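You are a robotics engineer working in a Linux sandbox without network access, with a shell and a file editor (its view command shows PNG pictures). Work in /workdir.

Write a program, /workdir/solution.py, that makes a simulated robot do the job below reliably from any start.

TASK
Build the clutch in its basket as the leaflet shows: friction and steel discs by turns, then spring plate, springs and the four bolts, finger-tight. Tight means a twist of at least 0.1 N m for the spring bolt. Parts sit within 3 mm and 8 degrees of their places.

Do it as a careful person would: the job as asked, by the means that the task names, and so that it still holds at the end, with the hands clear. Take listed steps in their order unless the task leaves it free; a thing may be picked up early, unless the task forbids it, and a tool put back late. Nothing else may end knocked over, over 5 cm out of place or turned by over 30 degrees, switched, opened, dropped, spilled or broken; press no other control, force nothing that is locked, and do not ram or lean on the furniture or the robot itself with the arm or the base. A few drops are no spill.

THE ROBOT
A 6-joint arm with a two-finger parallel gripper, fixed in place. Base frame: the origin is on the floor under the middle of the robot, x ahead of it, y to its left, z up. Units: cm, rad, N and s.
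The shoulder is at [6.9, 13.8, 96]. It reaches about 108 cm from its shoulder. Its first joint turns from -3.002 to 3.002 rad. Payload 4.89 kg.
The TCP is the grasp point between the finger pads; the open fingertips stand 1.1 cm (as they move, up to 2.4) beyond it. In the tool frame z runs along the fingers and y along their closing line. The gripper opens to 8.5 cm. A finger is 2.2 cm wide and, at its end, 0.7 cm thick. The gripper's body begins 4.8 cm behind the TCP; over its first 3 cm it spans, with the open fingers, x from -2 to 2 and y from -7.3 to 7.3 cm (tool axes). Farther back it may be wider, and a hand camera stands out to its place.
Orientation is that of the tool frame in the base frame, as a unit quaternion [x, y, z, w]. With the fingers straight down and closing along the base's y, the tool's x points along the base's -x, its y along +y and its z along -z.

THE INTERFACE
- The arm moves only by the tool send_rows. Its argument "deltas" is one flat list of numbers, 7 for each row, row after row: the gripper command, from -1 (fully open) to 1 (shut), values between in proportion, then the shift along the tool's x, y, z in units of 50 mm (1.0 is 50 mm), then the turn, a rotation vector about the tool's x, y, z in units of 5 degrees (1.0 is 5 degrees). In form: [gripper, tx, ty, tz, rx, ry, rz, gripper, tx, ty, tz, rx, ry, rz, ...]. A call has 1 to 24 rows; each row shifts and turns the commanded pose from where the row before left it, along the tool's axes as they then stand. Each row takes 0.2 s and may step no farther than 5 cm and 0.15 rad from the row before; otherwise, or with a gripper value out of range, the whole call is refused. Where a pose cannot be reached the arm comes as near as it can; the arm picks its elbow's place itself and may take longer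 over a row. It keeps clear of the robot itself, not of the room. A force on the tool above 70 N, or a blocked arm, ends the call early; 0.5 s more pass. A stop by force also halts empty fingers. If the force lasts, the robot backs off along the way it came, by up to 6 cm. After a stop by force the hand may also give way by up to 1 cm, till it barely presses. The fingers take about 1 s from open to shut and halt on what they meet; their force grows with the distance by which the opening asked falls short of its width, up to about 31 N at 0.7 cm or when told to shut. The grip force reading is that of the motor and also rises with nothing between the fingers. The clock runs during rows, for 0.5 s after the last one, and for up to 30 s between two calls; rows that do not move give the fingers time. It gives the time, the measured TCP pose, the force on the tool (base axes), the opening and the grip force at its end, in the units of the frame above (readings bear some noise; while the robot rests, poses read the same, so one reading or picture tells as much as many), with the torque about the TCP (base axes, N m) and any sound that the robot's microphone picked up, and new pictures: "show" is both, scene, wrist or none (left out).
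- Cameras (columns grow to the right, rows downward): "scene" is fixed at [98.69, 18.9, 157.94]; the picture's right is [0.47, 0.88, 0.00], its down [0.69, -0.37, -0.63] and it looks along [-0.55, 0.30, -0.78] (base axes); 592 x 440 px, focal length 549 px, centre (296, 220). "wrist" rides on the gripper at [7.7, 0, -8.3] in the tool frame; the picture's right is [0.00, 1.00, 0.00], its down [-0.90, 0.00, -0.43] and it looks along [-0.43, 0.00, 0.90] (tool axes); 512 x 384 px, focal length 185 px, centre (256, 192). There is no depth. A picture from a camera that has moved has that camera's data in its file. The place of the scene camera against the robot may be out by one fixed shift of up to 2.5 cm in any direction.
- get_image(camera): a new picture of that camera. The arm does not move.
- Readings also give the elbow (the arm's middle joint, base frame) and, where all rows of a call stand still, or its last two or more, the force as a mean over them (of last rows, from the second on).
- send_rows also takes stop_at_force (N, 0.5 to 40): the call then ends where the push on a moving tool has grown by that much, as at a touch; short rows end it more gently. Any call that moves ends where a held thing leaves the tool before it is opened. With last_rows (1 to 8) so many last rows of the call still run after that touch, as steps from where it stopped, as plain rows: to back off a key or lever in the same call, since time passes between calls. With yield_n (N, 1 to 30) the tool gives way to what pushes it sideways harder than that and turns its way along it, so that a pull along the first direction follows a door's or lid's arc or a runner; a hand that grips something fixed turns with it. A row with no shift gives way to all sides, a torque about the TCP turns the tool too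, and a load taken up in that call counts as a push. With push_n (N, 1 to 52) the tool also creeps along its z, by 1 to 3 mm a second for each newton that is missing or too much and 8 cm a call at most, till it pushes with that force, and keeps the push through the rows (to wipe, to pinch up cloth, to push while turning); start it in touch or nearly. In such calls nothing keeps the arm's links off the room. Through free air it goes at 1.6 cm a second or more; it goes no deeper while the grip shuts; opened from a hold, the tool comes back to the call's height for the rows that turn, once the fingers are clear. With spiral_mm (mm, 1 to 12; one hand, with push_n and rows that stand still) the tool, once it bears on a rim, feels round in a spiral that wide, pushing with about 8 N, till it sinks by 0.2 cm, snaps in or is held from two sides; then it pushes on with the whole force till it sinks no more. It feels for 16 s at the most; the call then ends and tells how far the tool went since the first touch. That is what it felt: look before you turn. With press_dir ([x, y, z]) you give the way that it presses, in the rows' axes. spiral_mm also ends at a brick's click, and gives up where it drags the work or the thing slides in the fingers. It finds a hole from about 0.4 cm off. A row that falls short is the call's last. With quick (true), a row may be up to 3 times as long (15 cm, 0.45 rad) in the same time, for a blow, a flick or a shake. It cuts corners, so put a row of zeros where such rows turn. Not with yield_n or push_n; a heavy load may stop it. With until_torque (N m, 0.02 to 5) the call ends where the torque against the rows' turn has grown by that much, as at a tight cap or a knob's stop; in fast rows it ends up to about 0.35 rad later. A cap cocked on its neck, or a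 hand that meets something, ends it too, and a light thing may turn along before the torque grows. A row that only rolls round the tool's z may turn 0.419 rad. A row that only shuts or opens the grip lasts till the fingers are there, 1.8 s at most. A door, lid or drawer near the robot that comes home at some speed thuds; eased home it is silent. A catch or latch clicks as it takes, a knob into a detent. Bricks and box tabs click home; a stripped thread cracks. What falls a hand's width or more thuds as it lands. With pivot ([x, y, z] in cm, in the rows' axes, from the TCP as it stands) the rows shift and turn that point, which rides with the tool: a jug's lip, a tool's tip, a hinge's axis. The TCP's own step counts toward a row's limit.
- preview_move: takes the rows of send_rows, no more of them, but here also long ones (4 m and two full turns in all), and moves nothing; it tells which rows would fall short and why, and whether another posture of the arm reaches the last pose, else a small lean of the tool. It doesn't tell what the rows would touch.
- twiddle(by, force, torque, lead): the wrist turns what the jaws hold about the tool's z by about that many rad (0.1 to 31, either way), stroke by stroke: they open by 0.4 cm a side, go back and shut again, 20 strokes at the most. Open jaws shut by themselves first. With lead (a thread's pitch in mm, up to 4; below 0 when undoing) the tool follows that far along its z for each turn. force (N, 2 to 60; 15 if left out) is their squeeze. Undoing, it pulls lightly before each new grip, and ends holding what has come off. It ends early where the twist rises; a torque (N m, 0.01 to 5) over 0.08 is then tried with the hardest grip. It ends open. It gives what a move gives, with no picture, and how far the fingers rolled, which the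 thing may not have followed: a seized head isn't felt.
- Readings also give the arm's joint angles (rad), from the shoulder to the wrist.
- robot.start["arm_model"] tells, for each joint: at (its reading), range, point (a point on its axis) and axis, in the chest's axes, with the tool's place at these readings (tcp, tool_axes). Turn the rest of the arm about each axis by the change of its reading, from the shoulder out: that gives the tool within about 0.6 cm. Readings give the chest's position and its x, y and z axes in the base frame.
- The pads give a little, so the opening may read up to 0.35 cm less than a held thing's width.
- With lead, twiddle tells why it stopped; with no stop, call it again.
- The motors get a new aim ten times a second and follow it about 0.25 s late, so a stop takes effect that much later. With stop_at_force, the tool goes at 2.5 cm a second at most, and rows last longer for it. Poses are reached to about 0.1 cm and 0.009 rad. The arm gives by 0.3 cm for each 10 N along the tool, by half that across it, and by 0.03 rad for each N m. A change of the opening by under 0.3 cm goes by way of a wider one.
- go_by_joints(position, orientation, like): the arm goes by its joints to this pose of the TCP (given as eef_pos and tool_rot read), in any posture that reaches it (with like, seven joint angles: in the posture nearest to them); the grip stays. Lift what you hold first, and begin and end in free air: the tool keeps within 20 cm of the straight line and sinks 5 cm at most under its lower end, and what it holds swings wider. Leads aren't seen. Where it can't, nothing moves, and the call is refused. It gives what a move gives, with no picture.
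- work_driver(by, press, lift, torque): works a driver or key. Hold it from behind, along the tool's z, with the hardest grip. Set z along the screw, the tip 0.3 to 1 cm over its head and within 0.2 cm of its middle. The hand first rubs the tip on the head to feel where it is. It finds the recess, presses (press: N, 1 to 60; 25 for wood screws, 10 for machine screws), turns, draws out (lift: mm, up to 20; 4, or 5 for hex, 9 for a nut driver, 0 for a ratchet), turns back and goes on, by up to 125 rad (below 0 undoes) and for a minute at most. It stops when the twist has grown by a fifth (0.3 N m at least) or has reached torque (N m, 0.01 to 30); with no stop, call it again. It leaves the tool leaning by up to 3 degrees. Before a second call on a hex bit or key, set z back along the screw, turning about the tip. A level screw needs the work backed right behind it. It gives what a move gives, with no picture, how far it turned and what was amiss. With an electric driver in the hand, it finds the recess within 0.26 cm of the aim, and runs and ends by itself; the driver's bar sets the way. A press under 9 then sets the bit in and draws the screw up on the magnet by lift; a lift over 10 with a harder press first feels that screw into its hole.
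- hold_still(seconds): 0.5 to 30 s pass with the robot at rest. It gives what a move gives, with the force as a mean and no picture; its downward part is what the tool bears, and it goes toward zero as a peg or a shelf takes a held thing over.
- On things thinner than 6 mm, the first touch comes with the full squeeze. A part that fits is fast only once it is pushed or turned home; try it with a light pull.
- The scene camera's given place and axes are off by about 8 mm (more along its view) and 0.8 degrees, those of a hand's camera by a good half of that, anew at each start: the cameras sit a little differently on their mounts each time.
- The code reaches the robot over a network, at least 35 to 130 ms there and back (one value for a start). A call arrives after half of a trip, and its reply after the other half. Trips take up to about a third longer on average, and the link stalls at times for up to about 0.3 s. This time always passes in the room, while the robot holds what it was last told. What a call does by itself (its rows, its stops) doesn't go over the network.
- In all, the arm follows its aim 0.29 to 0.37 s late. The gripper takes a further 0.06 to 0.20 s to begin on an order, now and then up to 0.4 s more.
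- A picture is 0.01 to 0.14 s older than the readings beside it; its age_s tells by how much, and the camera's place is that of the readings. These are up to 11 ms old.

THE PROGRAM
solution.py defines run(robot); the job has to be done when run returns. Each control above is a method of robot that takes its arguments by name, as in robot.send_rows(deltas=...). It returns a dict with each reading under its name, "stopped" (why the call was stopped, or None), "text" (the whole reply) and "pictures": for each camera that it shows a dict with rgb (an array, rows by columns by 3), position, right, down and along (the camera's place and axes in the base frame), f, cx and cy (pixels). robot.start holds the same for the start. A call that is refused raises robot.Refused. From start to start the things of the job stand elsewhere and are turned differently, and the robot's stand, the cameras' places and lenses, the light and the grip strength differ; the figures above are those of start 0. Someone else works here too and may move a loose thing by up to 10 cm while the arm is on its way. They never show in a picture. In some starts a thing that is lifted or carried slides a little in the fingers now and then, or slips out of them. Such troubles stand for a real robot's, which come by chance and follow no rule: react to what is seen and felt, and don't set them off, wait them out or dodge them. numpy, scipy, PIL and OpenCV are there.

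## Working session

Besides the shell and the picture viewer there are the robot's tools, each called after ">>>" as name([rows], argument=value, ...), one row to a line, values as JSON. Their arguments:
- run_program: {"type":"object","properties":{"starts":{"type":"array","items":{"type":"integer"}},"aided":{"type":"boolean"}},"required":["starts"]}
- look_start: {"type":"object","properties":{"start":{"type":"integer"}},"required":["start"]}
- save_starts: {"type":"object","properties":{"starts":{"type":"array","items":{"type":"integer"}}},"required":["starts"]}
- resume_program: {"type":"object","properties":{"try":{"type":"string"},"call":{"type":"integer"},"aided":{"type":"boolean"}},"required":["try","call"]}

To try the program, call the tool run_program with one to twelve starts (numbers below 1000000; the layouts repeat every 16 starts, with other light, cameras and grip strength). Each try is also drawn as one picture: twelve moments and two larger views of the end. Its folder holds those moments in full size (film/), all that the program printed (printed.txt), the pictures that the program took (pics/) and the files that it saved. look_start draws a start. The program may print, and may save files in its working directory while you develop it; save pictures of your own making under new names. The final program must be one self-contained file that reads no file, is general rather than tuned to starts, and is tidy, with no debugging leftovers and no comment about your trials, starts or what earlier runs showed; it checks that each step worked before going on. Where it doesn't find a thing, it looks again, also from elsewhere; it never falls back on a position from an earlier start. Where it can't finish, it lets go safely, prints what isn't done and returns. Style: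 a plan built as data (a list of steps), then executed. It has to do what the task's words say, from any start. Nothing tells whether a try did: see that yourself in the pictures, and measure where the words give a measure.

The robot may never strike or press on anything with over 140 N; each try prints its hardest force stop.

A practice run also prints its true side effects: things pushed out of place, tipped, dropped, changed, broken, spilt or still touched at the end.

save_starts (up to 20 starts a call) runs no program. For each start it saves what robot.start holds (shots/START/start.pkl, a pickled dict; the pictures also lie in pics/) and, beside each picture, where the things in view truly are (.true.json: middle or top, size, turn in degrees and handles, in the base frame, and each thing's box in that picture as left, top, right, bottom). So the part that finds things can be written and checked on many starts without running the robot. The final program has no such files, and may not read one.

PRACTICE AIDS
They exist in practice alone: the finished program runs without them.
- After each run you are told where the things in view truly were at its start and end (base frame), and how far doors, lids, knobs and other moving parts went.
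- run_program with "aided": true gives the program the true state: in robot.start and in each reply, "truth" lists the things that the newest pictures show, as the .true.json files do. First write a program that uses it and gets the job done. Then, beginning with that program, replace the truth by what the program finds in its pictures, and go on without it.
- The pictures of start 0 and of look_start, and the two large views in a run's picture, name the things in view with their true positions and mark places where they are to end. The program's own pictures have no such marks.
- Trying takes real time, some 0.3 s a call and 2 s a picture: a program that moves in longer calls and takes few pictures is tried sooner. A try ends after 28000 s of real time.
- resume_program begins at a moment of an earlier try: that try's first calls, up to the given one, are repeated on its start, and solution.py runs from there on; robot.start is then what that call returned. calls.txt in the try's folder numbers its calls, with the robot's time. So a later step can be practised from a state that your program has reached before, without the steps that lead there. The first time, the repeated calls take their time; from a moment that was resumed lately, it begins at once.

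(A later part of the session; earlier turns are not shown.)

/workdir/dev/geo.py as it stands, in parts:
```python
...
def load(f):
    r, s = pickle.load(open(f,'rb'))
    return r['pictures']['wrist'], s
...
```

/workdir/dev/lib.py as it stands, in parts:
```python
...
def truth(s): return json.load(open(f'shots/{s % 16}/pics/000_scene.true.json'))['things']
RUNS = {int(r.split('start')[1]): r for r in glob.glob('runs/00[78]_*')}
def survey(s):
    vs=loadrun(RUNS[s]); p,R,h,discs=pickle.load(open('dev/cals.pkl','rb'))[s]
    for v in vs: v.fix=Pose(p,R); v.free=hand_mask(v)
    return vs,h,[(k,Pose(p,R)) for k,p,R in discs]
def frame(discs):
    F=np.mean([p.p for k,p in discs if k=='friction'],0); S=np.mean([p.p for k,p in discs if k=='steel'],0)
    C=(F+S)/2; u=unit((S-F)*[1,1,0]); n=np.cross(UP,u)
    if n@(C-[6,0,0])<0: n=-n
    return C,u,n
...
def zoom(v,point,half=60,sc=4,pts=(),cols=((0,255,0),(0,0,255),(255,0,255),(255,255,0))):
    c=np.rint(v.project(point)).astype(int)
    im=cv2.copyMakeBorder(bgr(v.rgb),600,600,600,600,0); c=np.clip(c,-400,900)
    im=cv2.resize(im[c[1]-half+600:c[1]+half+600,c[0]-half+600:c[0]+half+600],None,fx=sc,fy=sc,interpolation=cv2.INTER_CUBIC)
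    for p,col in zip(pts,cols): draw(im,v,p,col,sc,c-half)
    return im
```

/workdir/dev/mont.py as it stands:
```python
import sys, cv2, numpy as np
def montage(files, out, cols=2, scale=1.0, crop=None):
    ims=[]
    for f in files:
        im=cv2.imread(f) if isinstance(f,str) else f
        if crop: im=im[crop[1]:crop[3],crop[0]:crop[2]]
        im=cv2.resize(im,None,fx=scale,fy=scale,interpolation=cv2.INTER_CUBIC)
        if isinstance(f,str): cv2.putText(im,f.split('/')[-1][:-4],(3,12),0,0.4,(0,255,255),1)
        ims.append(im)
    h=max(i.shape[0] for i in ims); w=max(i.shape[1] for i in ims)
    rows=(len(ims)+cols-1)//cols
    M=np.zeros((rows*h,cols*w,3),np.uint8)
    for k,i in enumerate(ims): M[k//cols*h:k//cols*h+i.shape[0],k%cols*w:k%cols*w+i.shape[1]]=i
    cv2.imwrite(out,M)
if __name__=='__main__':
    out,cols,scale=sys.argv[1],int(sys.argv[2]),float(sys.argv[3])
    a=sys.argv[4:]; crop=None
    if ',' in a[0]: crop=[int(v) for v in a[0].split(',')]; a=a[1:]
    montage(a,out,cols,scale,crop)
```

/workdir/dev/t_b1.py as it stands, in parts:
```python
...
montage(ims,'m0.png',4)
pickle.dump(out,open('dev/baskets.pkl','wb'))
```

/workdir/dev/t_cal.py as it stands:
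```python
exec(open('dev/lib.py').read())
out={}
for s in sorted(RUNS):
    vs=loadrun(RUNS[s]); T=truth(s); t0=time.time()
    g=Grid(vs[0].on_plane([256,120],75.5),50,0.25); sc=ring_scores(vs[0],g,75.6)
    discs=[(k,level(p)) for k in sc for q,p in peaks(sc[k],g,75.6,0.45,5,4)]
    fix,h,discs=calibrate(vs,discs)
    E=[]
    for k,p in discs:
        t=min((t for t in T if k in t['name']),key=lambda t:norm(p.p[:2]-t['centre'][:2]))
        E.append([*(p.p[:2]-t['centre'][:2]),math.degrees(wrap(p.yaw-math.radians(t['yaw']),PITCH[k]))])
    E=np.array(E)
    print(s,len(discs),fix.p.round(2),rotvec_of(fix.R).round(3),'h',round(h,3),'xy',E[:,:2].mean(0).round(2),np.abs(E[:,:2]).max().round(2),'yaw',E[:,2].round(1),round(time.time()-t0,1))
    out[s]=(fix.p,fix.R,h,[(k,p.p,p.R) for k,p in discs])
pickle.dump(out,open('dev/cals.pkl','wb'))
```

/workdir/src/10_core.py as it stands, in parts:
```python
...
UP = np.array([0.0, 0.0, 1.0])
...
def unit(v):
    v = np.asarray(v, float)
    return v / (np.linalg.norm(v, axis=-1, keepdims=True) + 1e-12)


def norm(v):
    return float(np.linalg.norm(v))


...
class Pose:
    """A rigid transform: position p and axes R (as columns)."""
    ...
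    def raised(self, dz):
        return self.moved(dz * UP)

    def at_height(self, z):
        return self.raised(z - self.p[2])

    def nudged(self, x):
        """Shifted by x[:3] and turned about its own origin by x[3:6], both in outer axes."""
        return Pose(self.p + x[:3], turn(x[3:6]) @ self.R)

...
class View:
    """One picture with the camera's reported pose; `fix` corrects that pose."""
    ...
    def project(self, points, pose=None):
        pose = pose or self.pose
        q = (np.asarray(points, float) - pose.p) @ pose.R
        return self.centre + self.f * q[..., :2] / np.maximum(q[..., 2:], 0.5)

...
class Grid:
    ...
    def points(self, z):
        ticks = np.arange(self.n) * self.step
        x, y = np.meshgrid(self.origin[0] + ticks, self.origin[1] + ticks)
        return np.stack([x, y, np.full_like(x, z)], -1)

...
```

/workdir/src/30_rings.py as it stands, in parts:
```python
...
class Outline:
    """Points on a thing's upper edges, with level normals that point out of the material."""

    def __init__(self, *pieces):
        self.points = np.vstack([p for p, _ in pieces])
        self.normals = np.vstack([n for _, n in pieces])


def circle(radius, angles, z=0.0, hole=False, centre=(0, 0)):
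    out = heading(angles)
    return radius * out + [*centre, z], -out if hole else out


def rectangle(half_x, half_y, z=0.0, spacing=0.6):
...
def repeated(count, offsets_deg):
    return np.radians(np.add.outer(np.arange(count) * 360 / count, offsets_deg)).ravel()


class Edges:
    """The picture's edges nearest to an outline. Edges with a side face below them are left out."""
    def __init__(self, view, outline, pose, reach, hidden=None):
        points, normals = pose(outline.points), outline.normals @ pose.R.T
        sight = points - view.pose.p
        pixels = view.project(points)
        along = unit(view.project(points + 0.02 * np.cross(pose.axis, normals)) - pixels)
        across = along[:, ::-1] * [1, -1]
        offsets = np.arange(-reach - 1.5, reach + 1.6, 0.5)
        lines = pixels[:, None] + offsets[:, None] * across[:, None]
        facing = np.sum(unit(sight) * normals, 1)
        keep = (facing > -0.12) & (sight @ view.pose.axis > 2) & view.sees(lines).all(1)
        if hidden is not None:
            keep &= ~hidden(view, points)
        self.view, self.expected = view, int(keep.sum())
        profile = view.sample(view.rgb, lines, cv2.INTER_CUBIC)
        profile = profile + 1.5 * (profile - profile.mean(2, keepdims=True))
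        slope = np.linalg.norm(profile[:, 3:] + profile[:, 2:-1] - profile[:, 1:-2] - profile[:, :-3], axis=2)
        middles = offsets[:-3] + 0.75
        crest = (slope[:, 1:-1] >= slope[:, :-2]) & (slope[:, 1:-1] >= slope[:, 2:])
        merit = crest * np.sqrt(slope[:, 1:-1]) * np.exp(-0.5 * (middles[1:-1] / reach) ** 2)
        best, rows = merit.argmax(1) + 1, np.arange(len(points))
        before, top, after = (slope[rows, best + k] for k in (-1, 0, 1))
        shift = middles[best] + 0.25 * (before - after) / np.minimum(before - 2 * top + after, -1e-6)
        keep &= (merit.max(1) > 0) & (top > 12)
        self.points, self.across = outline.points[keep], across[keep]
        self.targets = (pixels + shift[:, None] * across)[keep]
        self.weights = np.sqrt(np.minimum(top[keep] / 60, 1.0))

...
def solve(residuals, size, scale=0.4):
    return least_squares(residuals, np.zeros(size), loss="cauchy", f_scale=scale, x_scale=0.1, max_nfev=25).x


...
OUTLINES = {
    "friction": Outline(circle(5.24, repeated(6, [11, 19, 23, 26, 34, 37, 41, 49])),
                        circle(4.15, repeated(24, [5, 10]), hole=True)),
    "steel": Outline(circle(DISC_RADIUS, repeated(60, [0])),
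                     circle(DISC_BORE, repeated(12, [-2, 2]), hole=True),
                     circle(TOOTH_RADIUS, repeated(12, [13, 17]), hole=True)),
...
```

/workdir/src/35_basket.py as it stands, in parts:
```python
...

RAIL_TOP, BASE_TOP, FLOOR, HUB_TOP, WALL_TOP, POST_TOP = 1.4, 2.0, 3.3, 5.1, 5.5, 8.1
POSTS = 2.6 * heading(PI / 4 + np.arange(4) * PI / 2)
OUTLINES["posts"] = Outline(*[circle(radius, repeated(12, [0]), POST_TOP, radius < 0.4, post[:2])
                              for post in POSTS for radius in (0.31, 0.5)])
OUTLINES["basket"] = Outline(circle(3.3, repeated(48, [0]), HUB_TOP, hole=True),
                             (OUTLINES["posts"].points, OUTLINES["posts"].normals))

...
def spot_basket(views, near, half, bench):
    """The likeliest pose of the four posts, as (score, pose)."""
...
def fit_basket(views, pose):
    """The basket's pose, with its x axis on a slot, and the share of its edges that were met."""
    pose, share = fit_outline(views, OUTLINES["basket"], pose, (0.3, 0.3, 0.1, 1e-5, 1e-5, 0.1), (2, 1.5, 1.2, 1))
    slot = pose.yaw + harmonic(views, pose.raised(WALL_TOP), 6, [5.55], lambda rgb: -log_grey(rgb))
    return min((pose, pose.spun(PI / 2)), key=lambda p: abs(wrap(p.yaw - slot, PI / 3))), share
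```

View /workdir/m0.png

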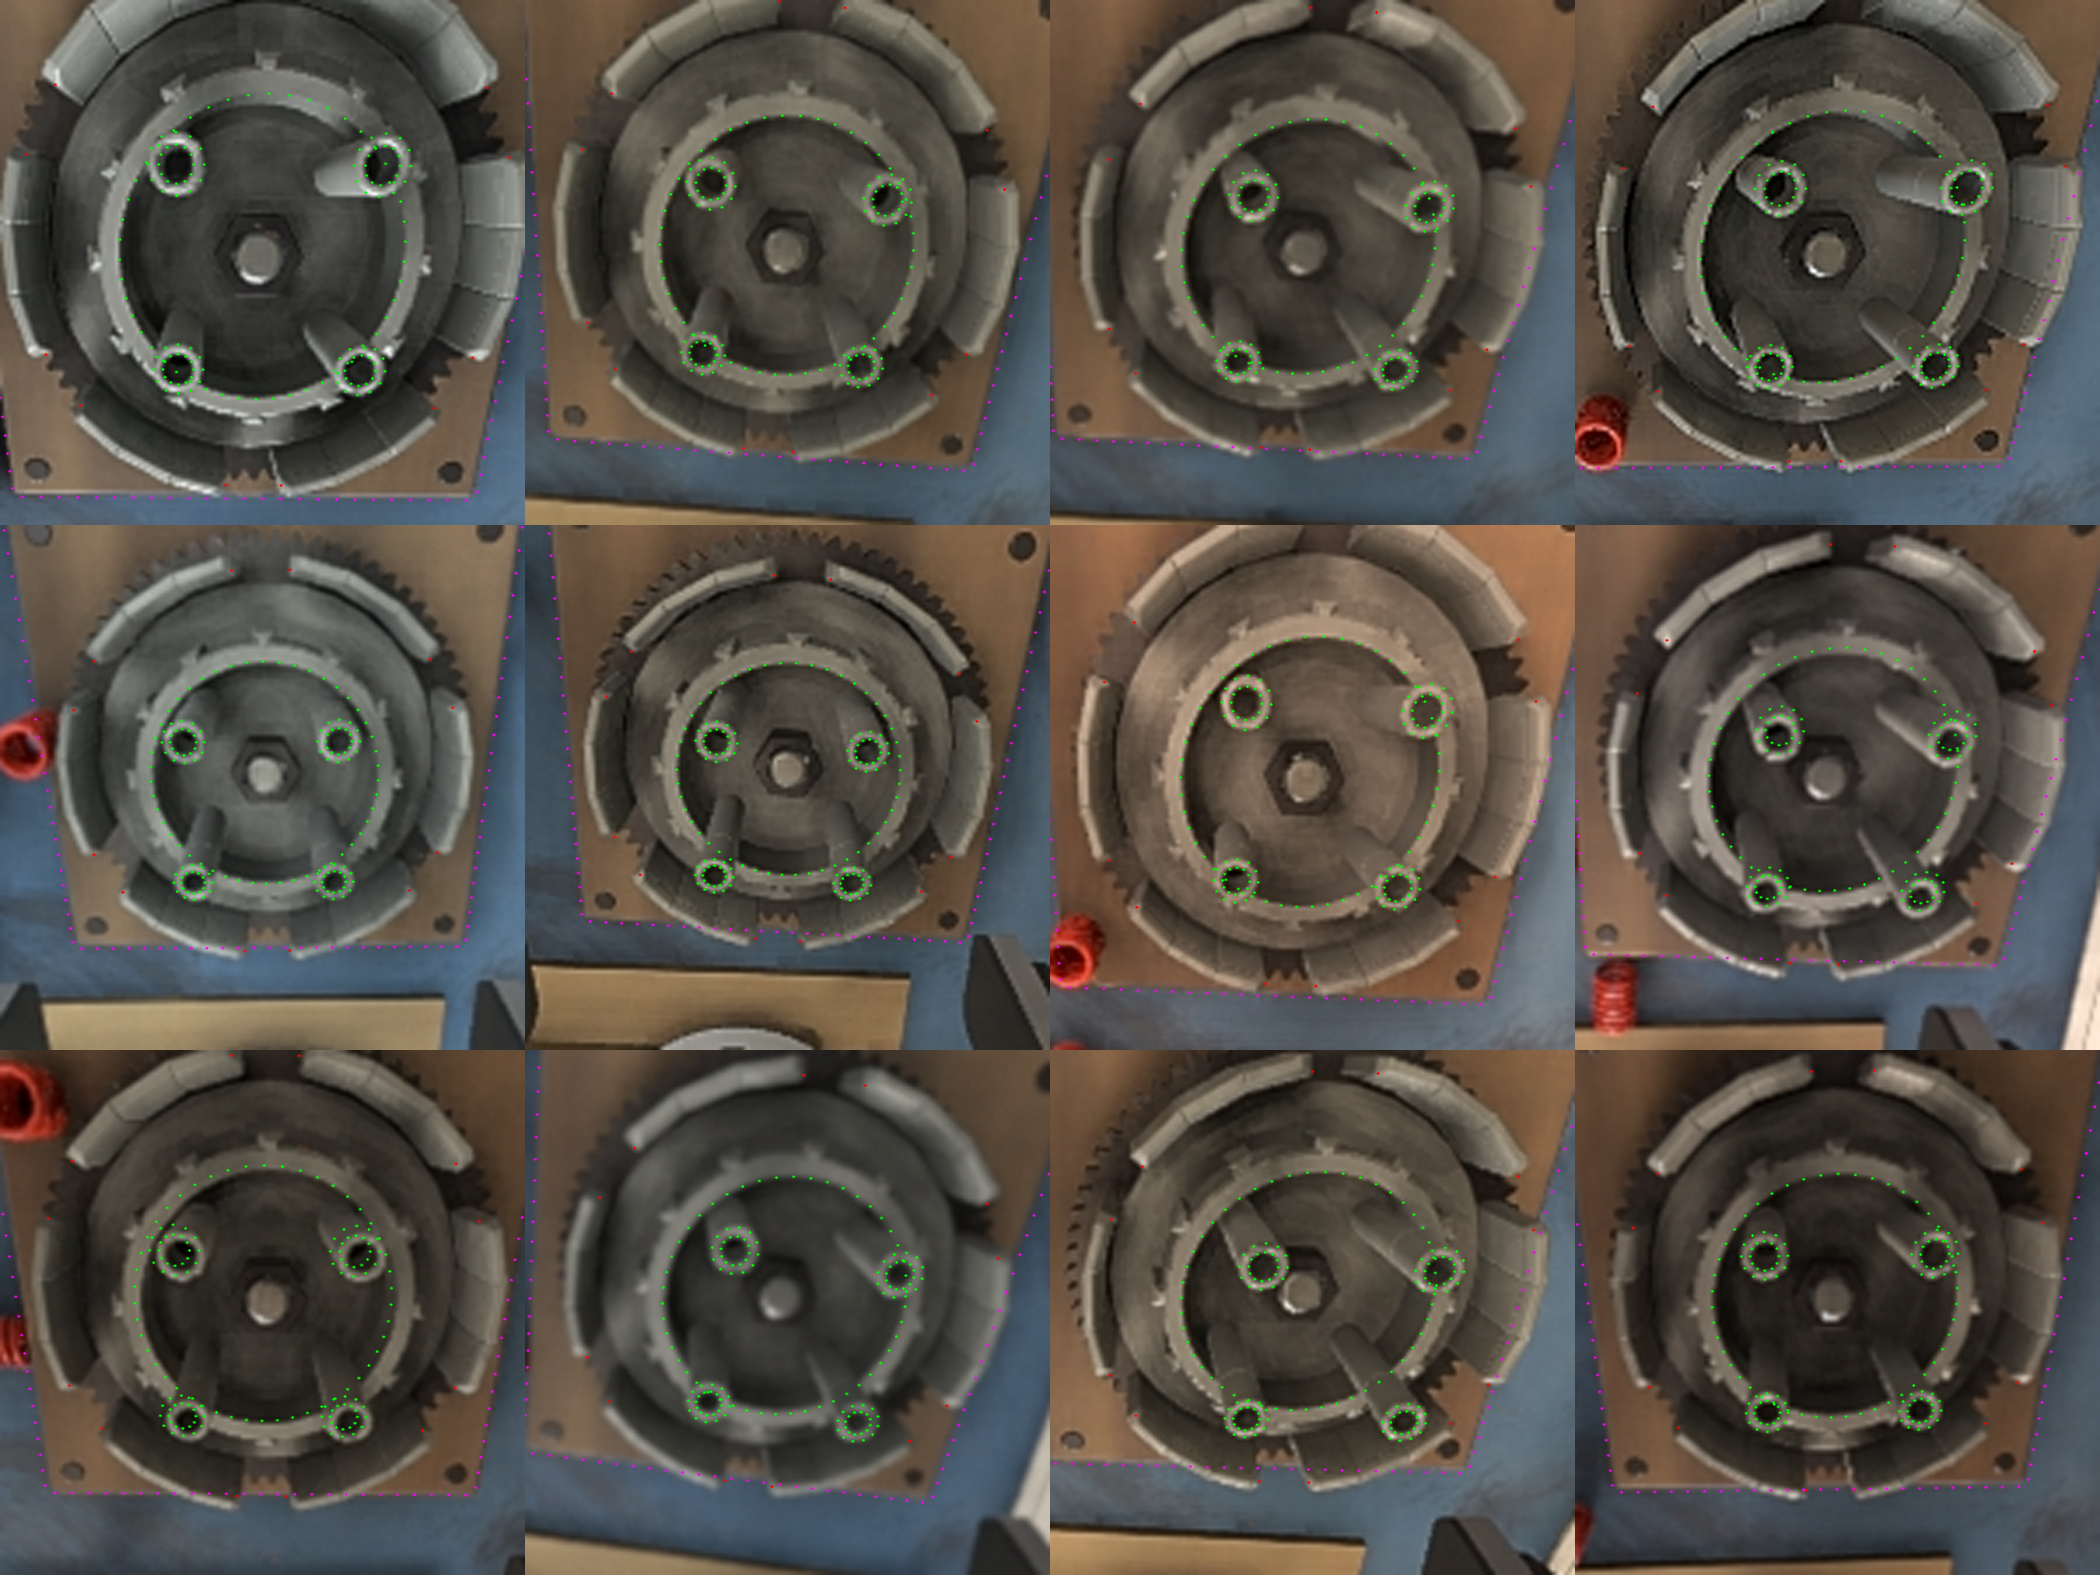

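```bash
cd /workdir && python3 - <<'E'
import re
s=open('src/30_rings.py').read()
s=s.replace('''    def __init__(self, *pieces):
        self.points = np.vstack([p for p, _ in pieces])
''','''    def __init__(self, *pieces, bright=False):
        self.bright = bright
        self.points = np.vstack([p for p, _ in pieces])
''')
s=s.replace('''"""Points on a thing's upper edges, with level normals that point out of the material."""''','''"""Points on a thing's upper edges, with level normals that point out of the (maybe bright) material."""''')
s=s.replace('''        slope = np.linalg.norm(profile[:, 3:] + profile[:, 2:-1] - profile[:, 1:-2] - profile[:, :-3], axis=2)
''','''        change = profile[:, 3:] + profile[:, 2:-1] - profile[:, 1:-2] - profile[:, :-3]
        slope = np.linalg.norm(change, axis=2)
        if outline.bright:
            outward = np.sign(np.sum((view.project(points + 0.02 * normals) - pixels) * across, 1))
            slope = np.maximum(-outward[:, None] * change.sum(2) / math.sqrt(3), 0)
''')
open('src/30_rings.py','w').write(s)
s=open('src/35_basket.py').read()
s=s.replace("for post in POSTS for radius in (0.31, 0.5)])","for post in POSTS for radius in (0.31, 0.5)], bright=True)")
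s=s.replace('OUTLINES["posts"].normals))','OUTLINES["posts"].normals), bright=True)')
open('src/35_basket.py','w').write(s)
E
cat > dev/t_b2.py <<'E'
exec(open('dev/lib.py').read())
out={}
for s in sorted(RUNS):
    vs,h,discs=survey(s); C,u,n=frame(discs); t0=time.time()
    q,p=spot_basket([vs[k] for k in (0,2,4)],C+9*n,10,h-1.4)
    p2,sh=fit_basket(vs,p); out[s]=(p2.p,p2.R)
    p2=p2.at_height(h-1.4)
    Ep=[Edges(v,OUTLINES['posts'],p2.raised(0.08),1.2) for v in vs]
    Eh=[Edges(v,Outline(circle(3.3, repeated(48, [0]), HUB_TOP, hole=True),bright=True),p2.raised(0.08),1.5) for v in vs]
    Eo=[Edges(v,Outline(circle(3.72, repeated(12, [12,15,18]), HUB_TOP),bright=True),p2.raised(0.08),1.5) for v in vs]
    Eb=[Edges(v,Outline(rectangle(7.5,7.5,2.0)),p2,3) for v in vs]
    def res(x):
        P=p2.nudged([x[0],x[1],0,0,0,x[2]*0.1]); r=[]
        for e in Ep:
            c=POSTS[np.argmin(np.linalg.norm(e.points[:,None,:2]-POSTS[None,:,:2],axis=2),1)] if len(e.points) else np.zeros((0,3))
            d=(e.points-c)*[1,1,0]; rad=np.linalg.norm(d,axis=1,keepdims=True)
            pts=e.points+c*x[3]/2.6+x[4]*UP+unit(d)*np.where(rad<0.4,x[5],x[6])
            r.append(e.weights*np.sum((e.view.project(P(pts))-e.targets)*e.across,1))
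        for E,i,j in((Eh,7,8),(Eo,9,8)):
          for e in E:
            pts=e.points+unit(e.points*[1,1,0])*x[i]+x[j]*UP
            r.append(e.weights*np.sum((e.view.project(P(pts))-e.targets)*e.across,1))
        for e in Eb:
            pts=e.points*[1+x[10]/7.5,1+x[10]/7.5,1]+x[11]*UP
            r.append(e.weights*np.sum((e.view.project(P(pts))-e.targets)*e.across,1))
        return np.concatenate(r)
    x=solve(res,12,0.4)
    print(s,round(sh,2),(p2.p[:2]+x[:2]).round(2),round(math.degrees(p2.yaw+x[2]*.1),2),'post R,z,hole,out',(x[3:7]+[2.6,8.1,.31,.5]).round(3),'hub in,z,out',(x[7:10]+[3.3,5.1,3.72]).round(3),'base',(x[10:]+[7.5,2]).round(2),np.median(np.abs(res(x))).round(2))
pickle.dump(out,open('dev/baskets.pkl','wb'))
E
python3 dev/t_b2.py; python3 dev/t_cal.py
```

```text
5 0.8 [42.95 72.88] 0.09 post R,z,hole,out [2.59  8.206 0.317 0.493] hub in,z,out [3.241 5.142 3.766] base [7.45 1.95] 0.26
12 0.89 [42.86 72.9 ] 0.05 post R,z,hole,out [2.595 8.215 0.316 0.489] hub in,z,out [3.277 5.165 3.758] base [7.48 1.89] 0.18
14 0.8 [33.15 68.02] 0.02 post R,z,hole,out [2.58  8.23  0.3   0.501] hub in,z,out [3.237 5.17  3.765] base [7.45 1.95] 0.21
17 0.84 [71.54 31.76] 135.05 post R,z,hole,out [2.591 8.189 0.324 0.491] hub in,z,out [3.259 5.148 3.759] base [7.45 1.93] 0.2
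18 0.84 [78.58 31.72] 134.99 post R,z,hole,out [2.594 8.211 0.306 0.496] hub in,z,out [3.268 5.174 3.737] base [7.45 1.93] 0.19
19 0.89 [74.84 35.46] 135.09 post R,z,hole,out [2.595 8.193 0.325 0.484] hub in,z,out [3.275 5.171 3.736] base [7.46 1.91] 0.18
20 0.91 [42.96 73.06] -0.01 post R,z,hole,out [2.594 8.226 0.321 0.486] hub in,z,out [3.27  5.197 3.733] base [7.45 1.93] 0.16
23 0.79 [38.07 77.84] 0.03 post R,z,hole,out [2.592 8.194 0.3   0.505] hub in,z,out [3.256 5.164 3.763] base [7.46 1.93] 0.24
24 0.9 [37.91 62.9 ] 0.01 post R,z,hole,out [2.594 8.201 0.315 0.493] hub in,z,out [3.274 5.184 3.751] base [7.49 1.87] 0.18
26 0.75 [43.2  72.89] 0.03 post R,z,hole,out [2.587 8.203 0.285 0.516] hub in,z,out [3.251 5.176 3.768] base [7.49 1.88] 0.2
27 0.88 [33.14 72.81] 0.03 post R,z,hole,out [2.597 8.182 0.319 0.49 ] hub in,z,out [3.269 5.149 3.763] base [7.47 1.89] 0.2
31 0.82 [43.13 63.01] 0.06 post R,z,hole,out [2.588 8.227 0.309 0.496] hub in,z,out [3.257 5.191 3.761] base [7.47 1.91] 0.22
5 7 [-0.03 -0.16  1.29] [ 0.002 -0.002 -0.006] h 75.444 xy [-0.04 -0.22] 0.85 yaw [  0.1   0.2   0.6   0.1   0.3  -0.1 -13.8] 3.8
12 7 [ 0.13  0.04 -0.13] [ 0.003  0.003 -0.01 ] h 75.372 xy [-0.15 -0.07] 0.21 yaw [-0.1 -0.2 -0.2 -0.2  0.4 -0.2 -0.3] 2.7
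14 7 [-0.45 -0.15  0.07] [-0.005  0.004  0.009] h 75.397 xy [0.1  0.08] 0.16 yaw [ 0.2  0.2  0.3  0.4 -0.4  0.5 -0.3] 2.5
17 7 [0.1  0.43 0.73] [-0.006  0.001 -0.001] h 75.409 xy [ 0.13 -0.03] 0.17 yaw [-0.2 -0.1 -0.1 -0.1 -0.3  0.3  0.2] 2.5
18 7 [ 0.46  0.24 -1.13] [-0.002 -0.001  0.005] h 75.356 xy [ 0.12 -0.06] 0.14 yaw [ 0.3  0.3  0.4  0.4 -0.9 -0.4 -0.4] 2.4
19 7 [ 0.8   0.37 -0.88] [-0.001  0.004 -0.006] h 75.385 xy [-0.09  0.12] 0.17 yaw [ 0.1  0.4  0.6  0.4 -0.1 -0.1 -0.4] 2.3
20 7 [-0.1  -0.37 -0.52] [ 0.004 -0.012 -0.   ] h 75.381 xy [-0.06  0.16] 0.21 yaw [ 0.1  0.3  0.2  0.1 -0.2 -0.8 -0.1] 2.7
23 7 [0.65 0.24 0.57] [ 0.003 -0.005 -0.002] h 75.473 xy [ 0.02 -0.12] 0.17 yaw [0.2 0.2 0.1 0.4 0.1 0.2 0.4] 3.1
24 7 [0.31 0.05 0.83] [-0.005 -0.008  0.014] h 75.38 xy [-0.16 -0.1 ] 0.17 yaw [ 0.4  0.3  0.5  0.4 -0.6 -0.6  0.3] 3.4
26 7 [-0.65  0.18  0.2 ] [-0.     0.     0.002] h 75.358 xy [ 0.17 -0.04] 0.2 yaw [-0.2 -0.1 -0.  -0.1 -0.7 -0.3 -0.6] 3.8
27 7 [-0.35 -0.39  1.11] [-0.    -0.009  0.003] h 75.416 xy [ 0.14 -0.19] 0.23 yaw [-0.1 -0.1  0.  -0.1 -0.5 -0.4  0.3] 3.3
31 7 [-0.16 -0.08 -0.27] [ 0.003  0.006 -0.001] h 75.388 xy [0.09 0.04] 0.12 yaw [0.1 0.2 0.1 0.1 0.  0.6 0.2] 3.3
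```

```bash
cd /workdir && sed -i 's/= 1.4, 2.0, 3.3, 5.1, 5.5, 8.1/= 1.4, 1.95, 3.4, 5.2, 5.6, 8.2/; s/circle(3.3, repeated(48/circle(3.27, repeated(48/' src/35_basket.py && ls runs/007_start12/film runs/007_start12/pics && cat runs/007_start12/calls.txt && python3 -c "
import cv2
print(cv2.imread('runs/007_start12/film/'+sorted(__import__('os').listdir('runs/007_start12/film'))[0]).shape)"
```

```text
runs/007_start12/film:
00_0s.png
01_0s.png
02_7s.png
03_7s.png
04_7s.png
05_13s.png
06_13s.png
07_19s.png
08_19s.png
09_19s.png
10_22s.png
11_22s.png

runs/007_start12/pics:
000_scene.json
000_scene.png
000_wrist.json
000_wrist.png
001_wrist.json
001_wrist.png
002_wrist.json
002_wrist.png
004_wrist.json
004_wrist.png
005_wrist.json
005_wrist.png
007_wrist.json
007_wrist.png
008_wrist.json
008_wrist.png
010_wrist.json
010_wrist.png
1 3.7 s send_rows
2 7.4 s send_rows
3 9.5 s send_rows
4 12.8 s send_rows
5 16.1 s send_rows
6 18.8 s send_rows
7 21.5 s send_rows
(400, 640, 3)
```

View /workdir/runs/007_start12/film.png

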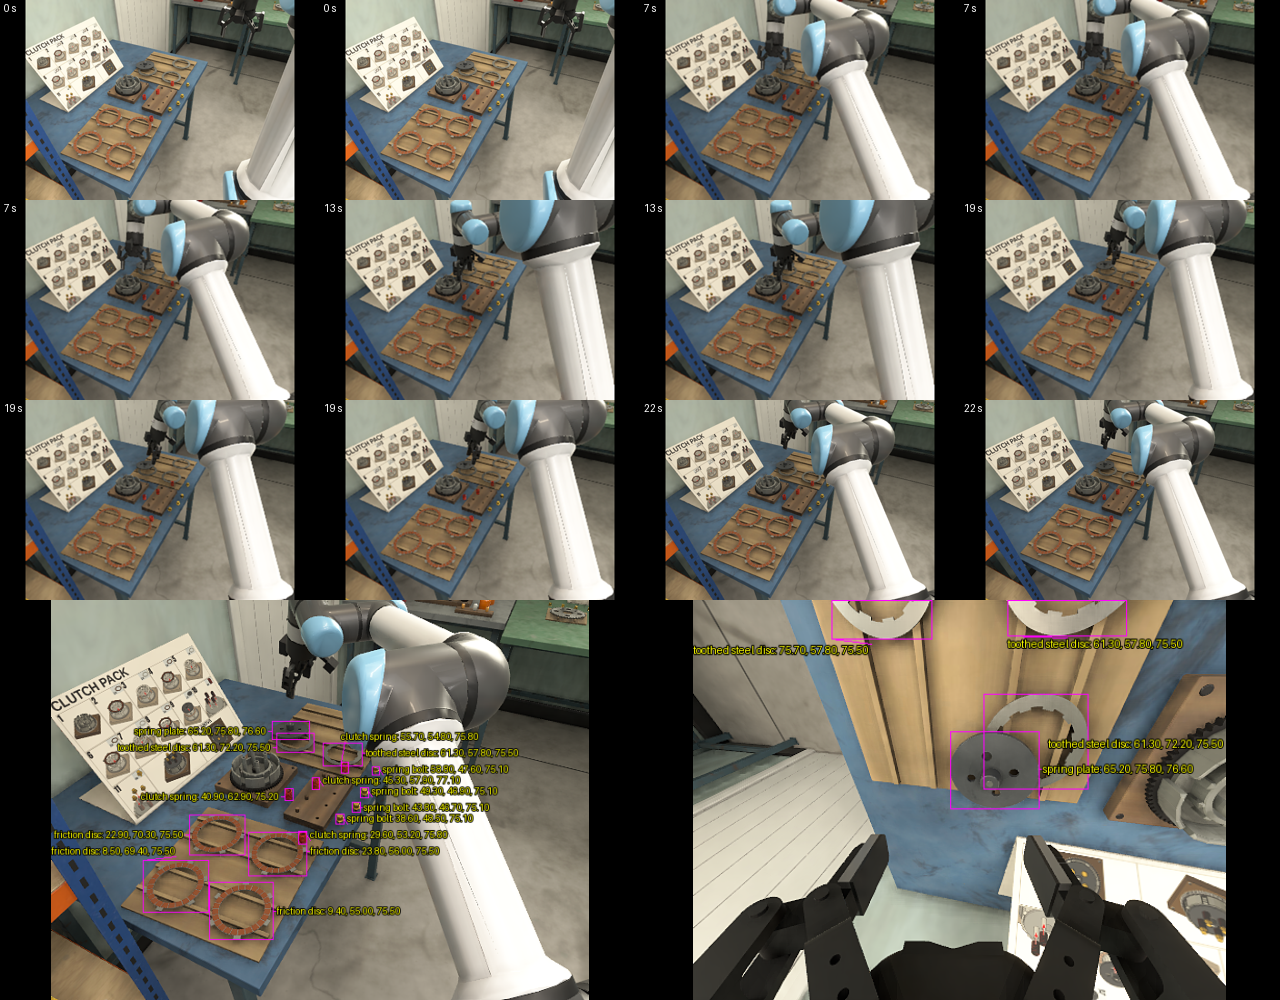

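```bash
cd /workdir && cat > dev/t_x.py <<'E'
exec(open('dev/lib.py').read())
ims=[]
for s in [0,1,2,5,7,9]:
    st=pickle.load(open(f'shots/{s}/start.pkl','rb')); v=View(st['pictures']['scene'])
    T=Pose(st['eef_pos'],Rotation.from_quat(st['tool_rot']).as_matrix())
    ims.append(zoom(v,T([0,0,-10]),110,2.6,[View(st['pictures']['wrist']).given.p[None],T([[0,0,0],[0,0,-10],[0,0,-20]])]))
montage(ims,'m0.png',3)
E
python3 dev/t_x.py; python3 dev/mont.py m1.png 3 3 230,0,430,160 runs/007_start12/film/{02,05,07,10}* runs/008_start18/film/{05,10}*
```

```text
(no output)
```

View /workdir/m0.png

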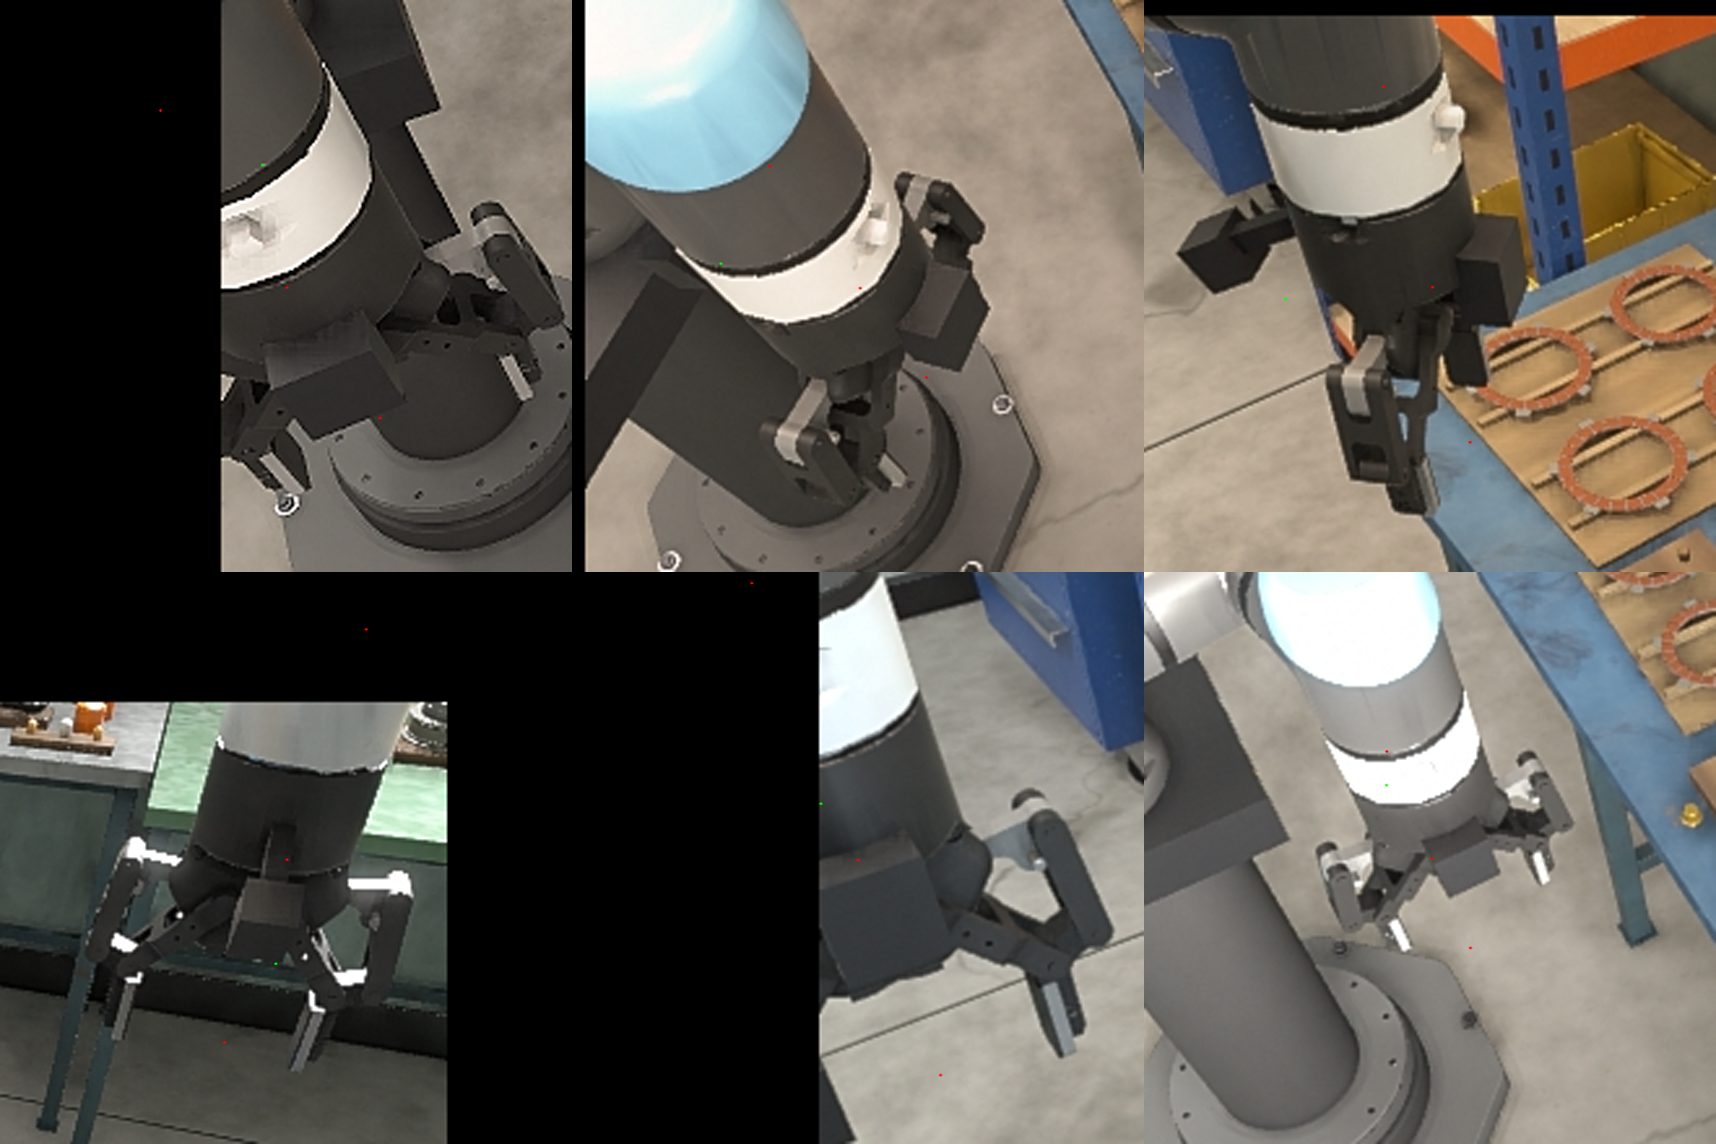

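View /workdir/m1.png

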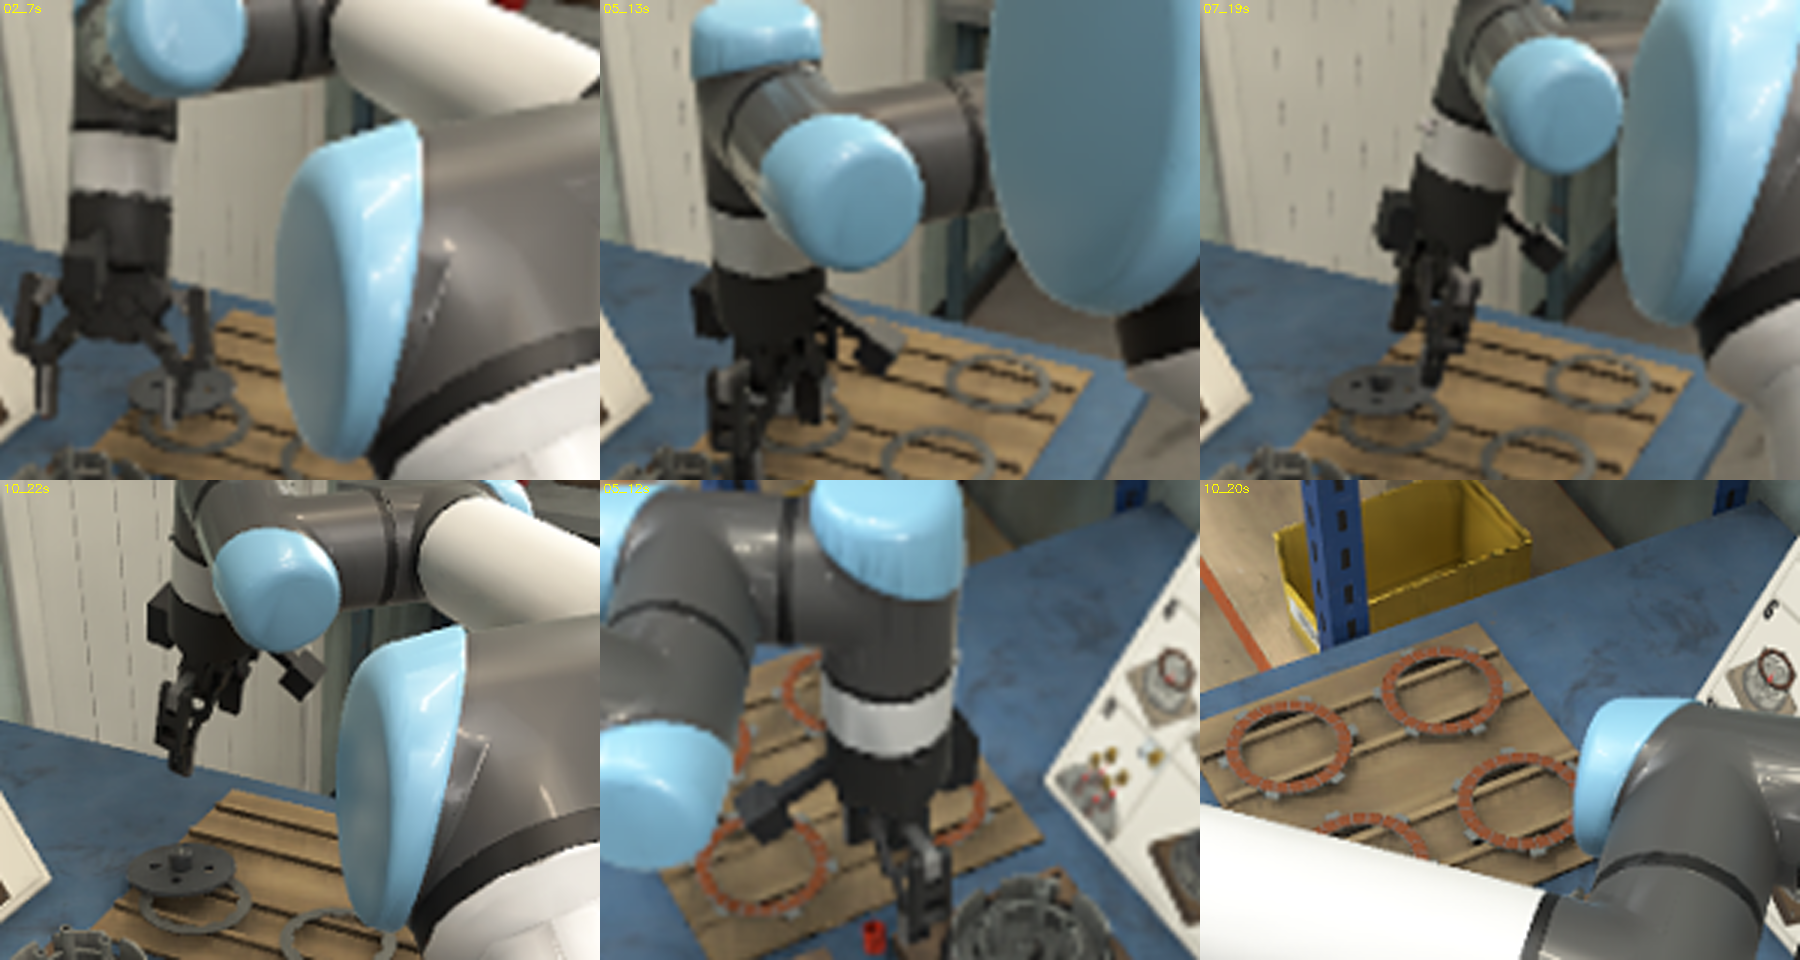

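```bash
cd /workdir && python3 dev/t_b2.py >/dev/null; cat > dev/t_x.py <<'E'
exec(open('dev/lib.py').read())
ims=[]
for s in [5,17,18,20,26,31]:
    vs,h,discs=survey(s); T=truth(s)
    p=np.array([t for t in T if 'plate' in t['name']][0]['centre'])
    for k in (2,5,6): ims.append(zoom(vs[k],p,55,3))
montage(ims,'m0.png',6)
ims=[]
for s in [5,17,18,20,26,31]:
    vs,h,discs=survey(s); T=truth(s)
    for t in T:
      if t['name'] in('spring bolt','clutch spring'):
        ims.append(zoom(vs[3],np.array(t['centre']),24,5))
montage(ims,'m1.png',8)
E
python3 dev/t_x.py
```

```text
(no output)
```

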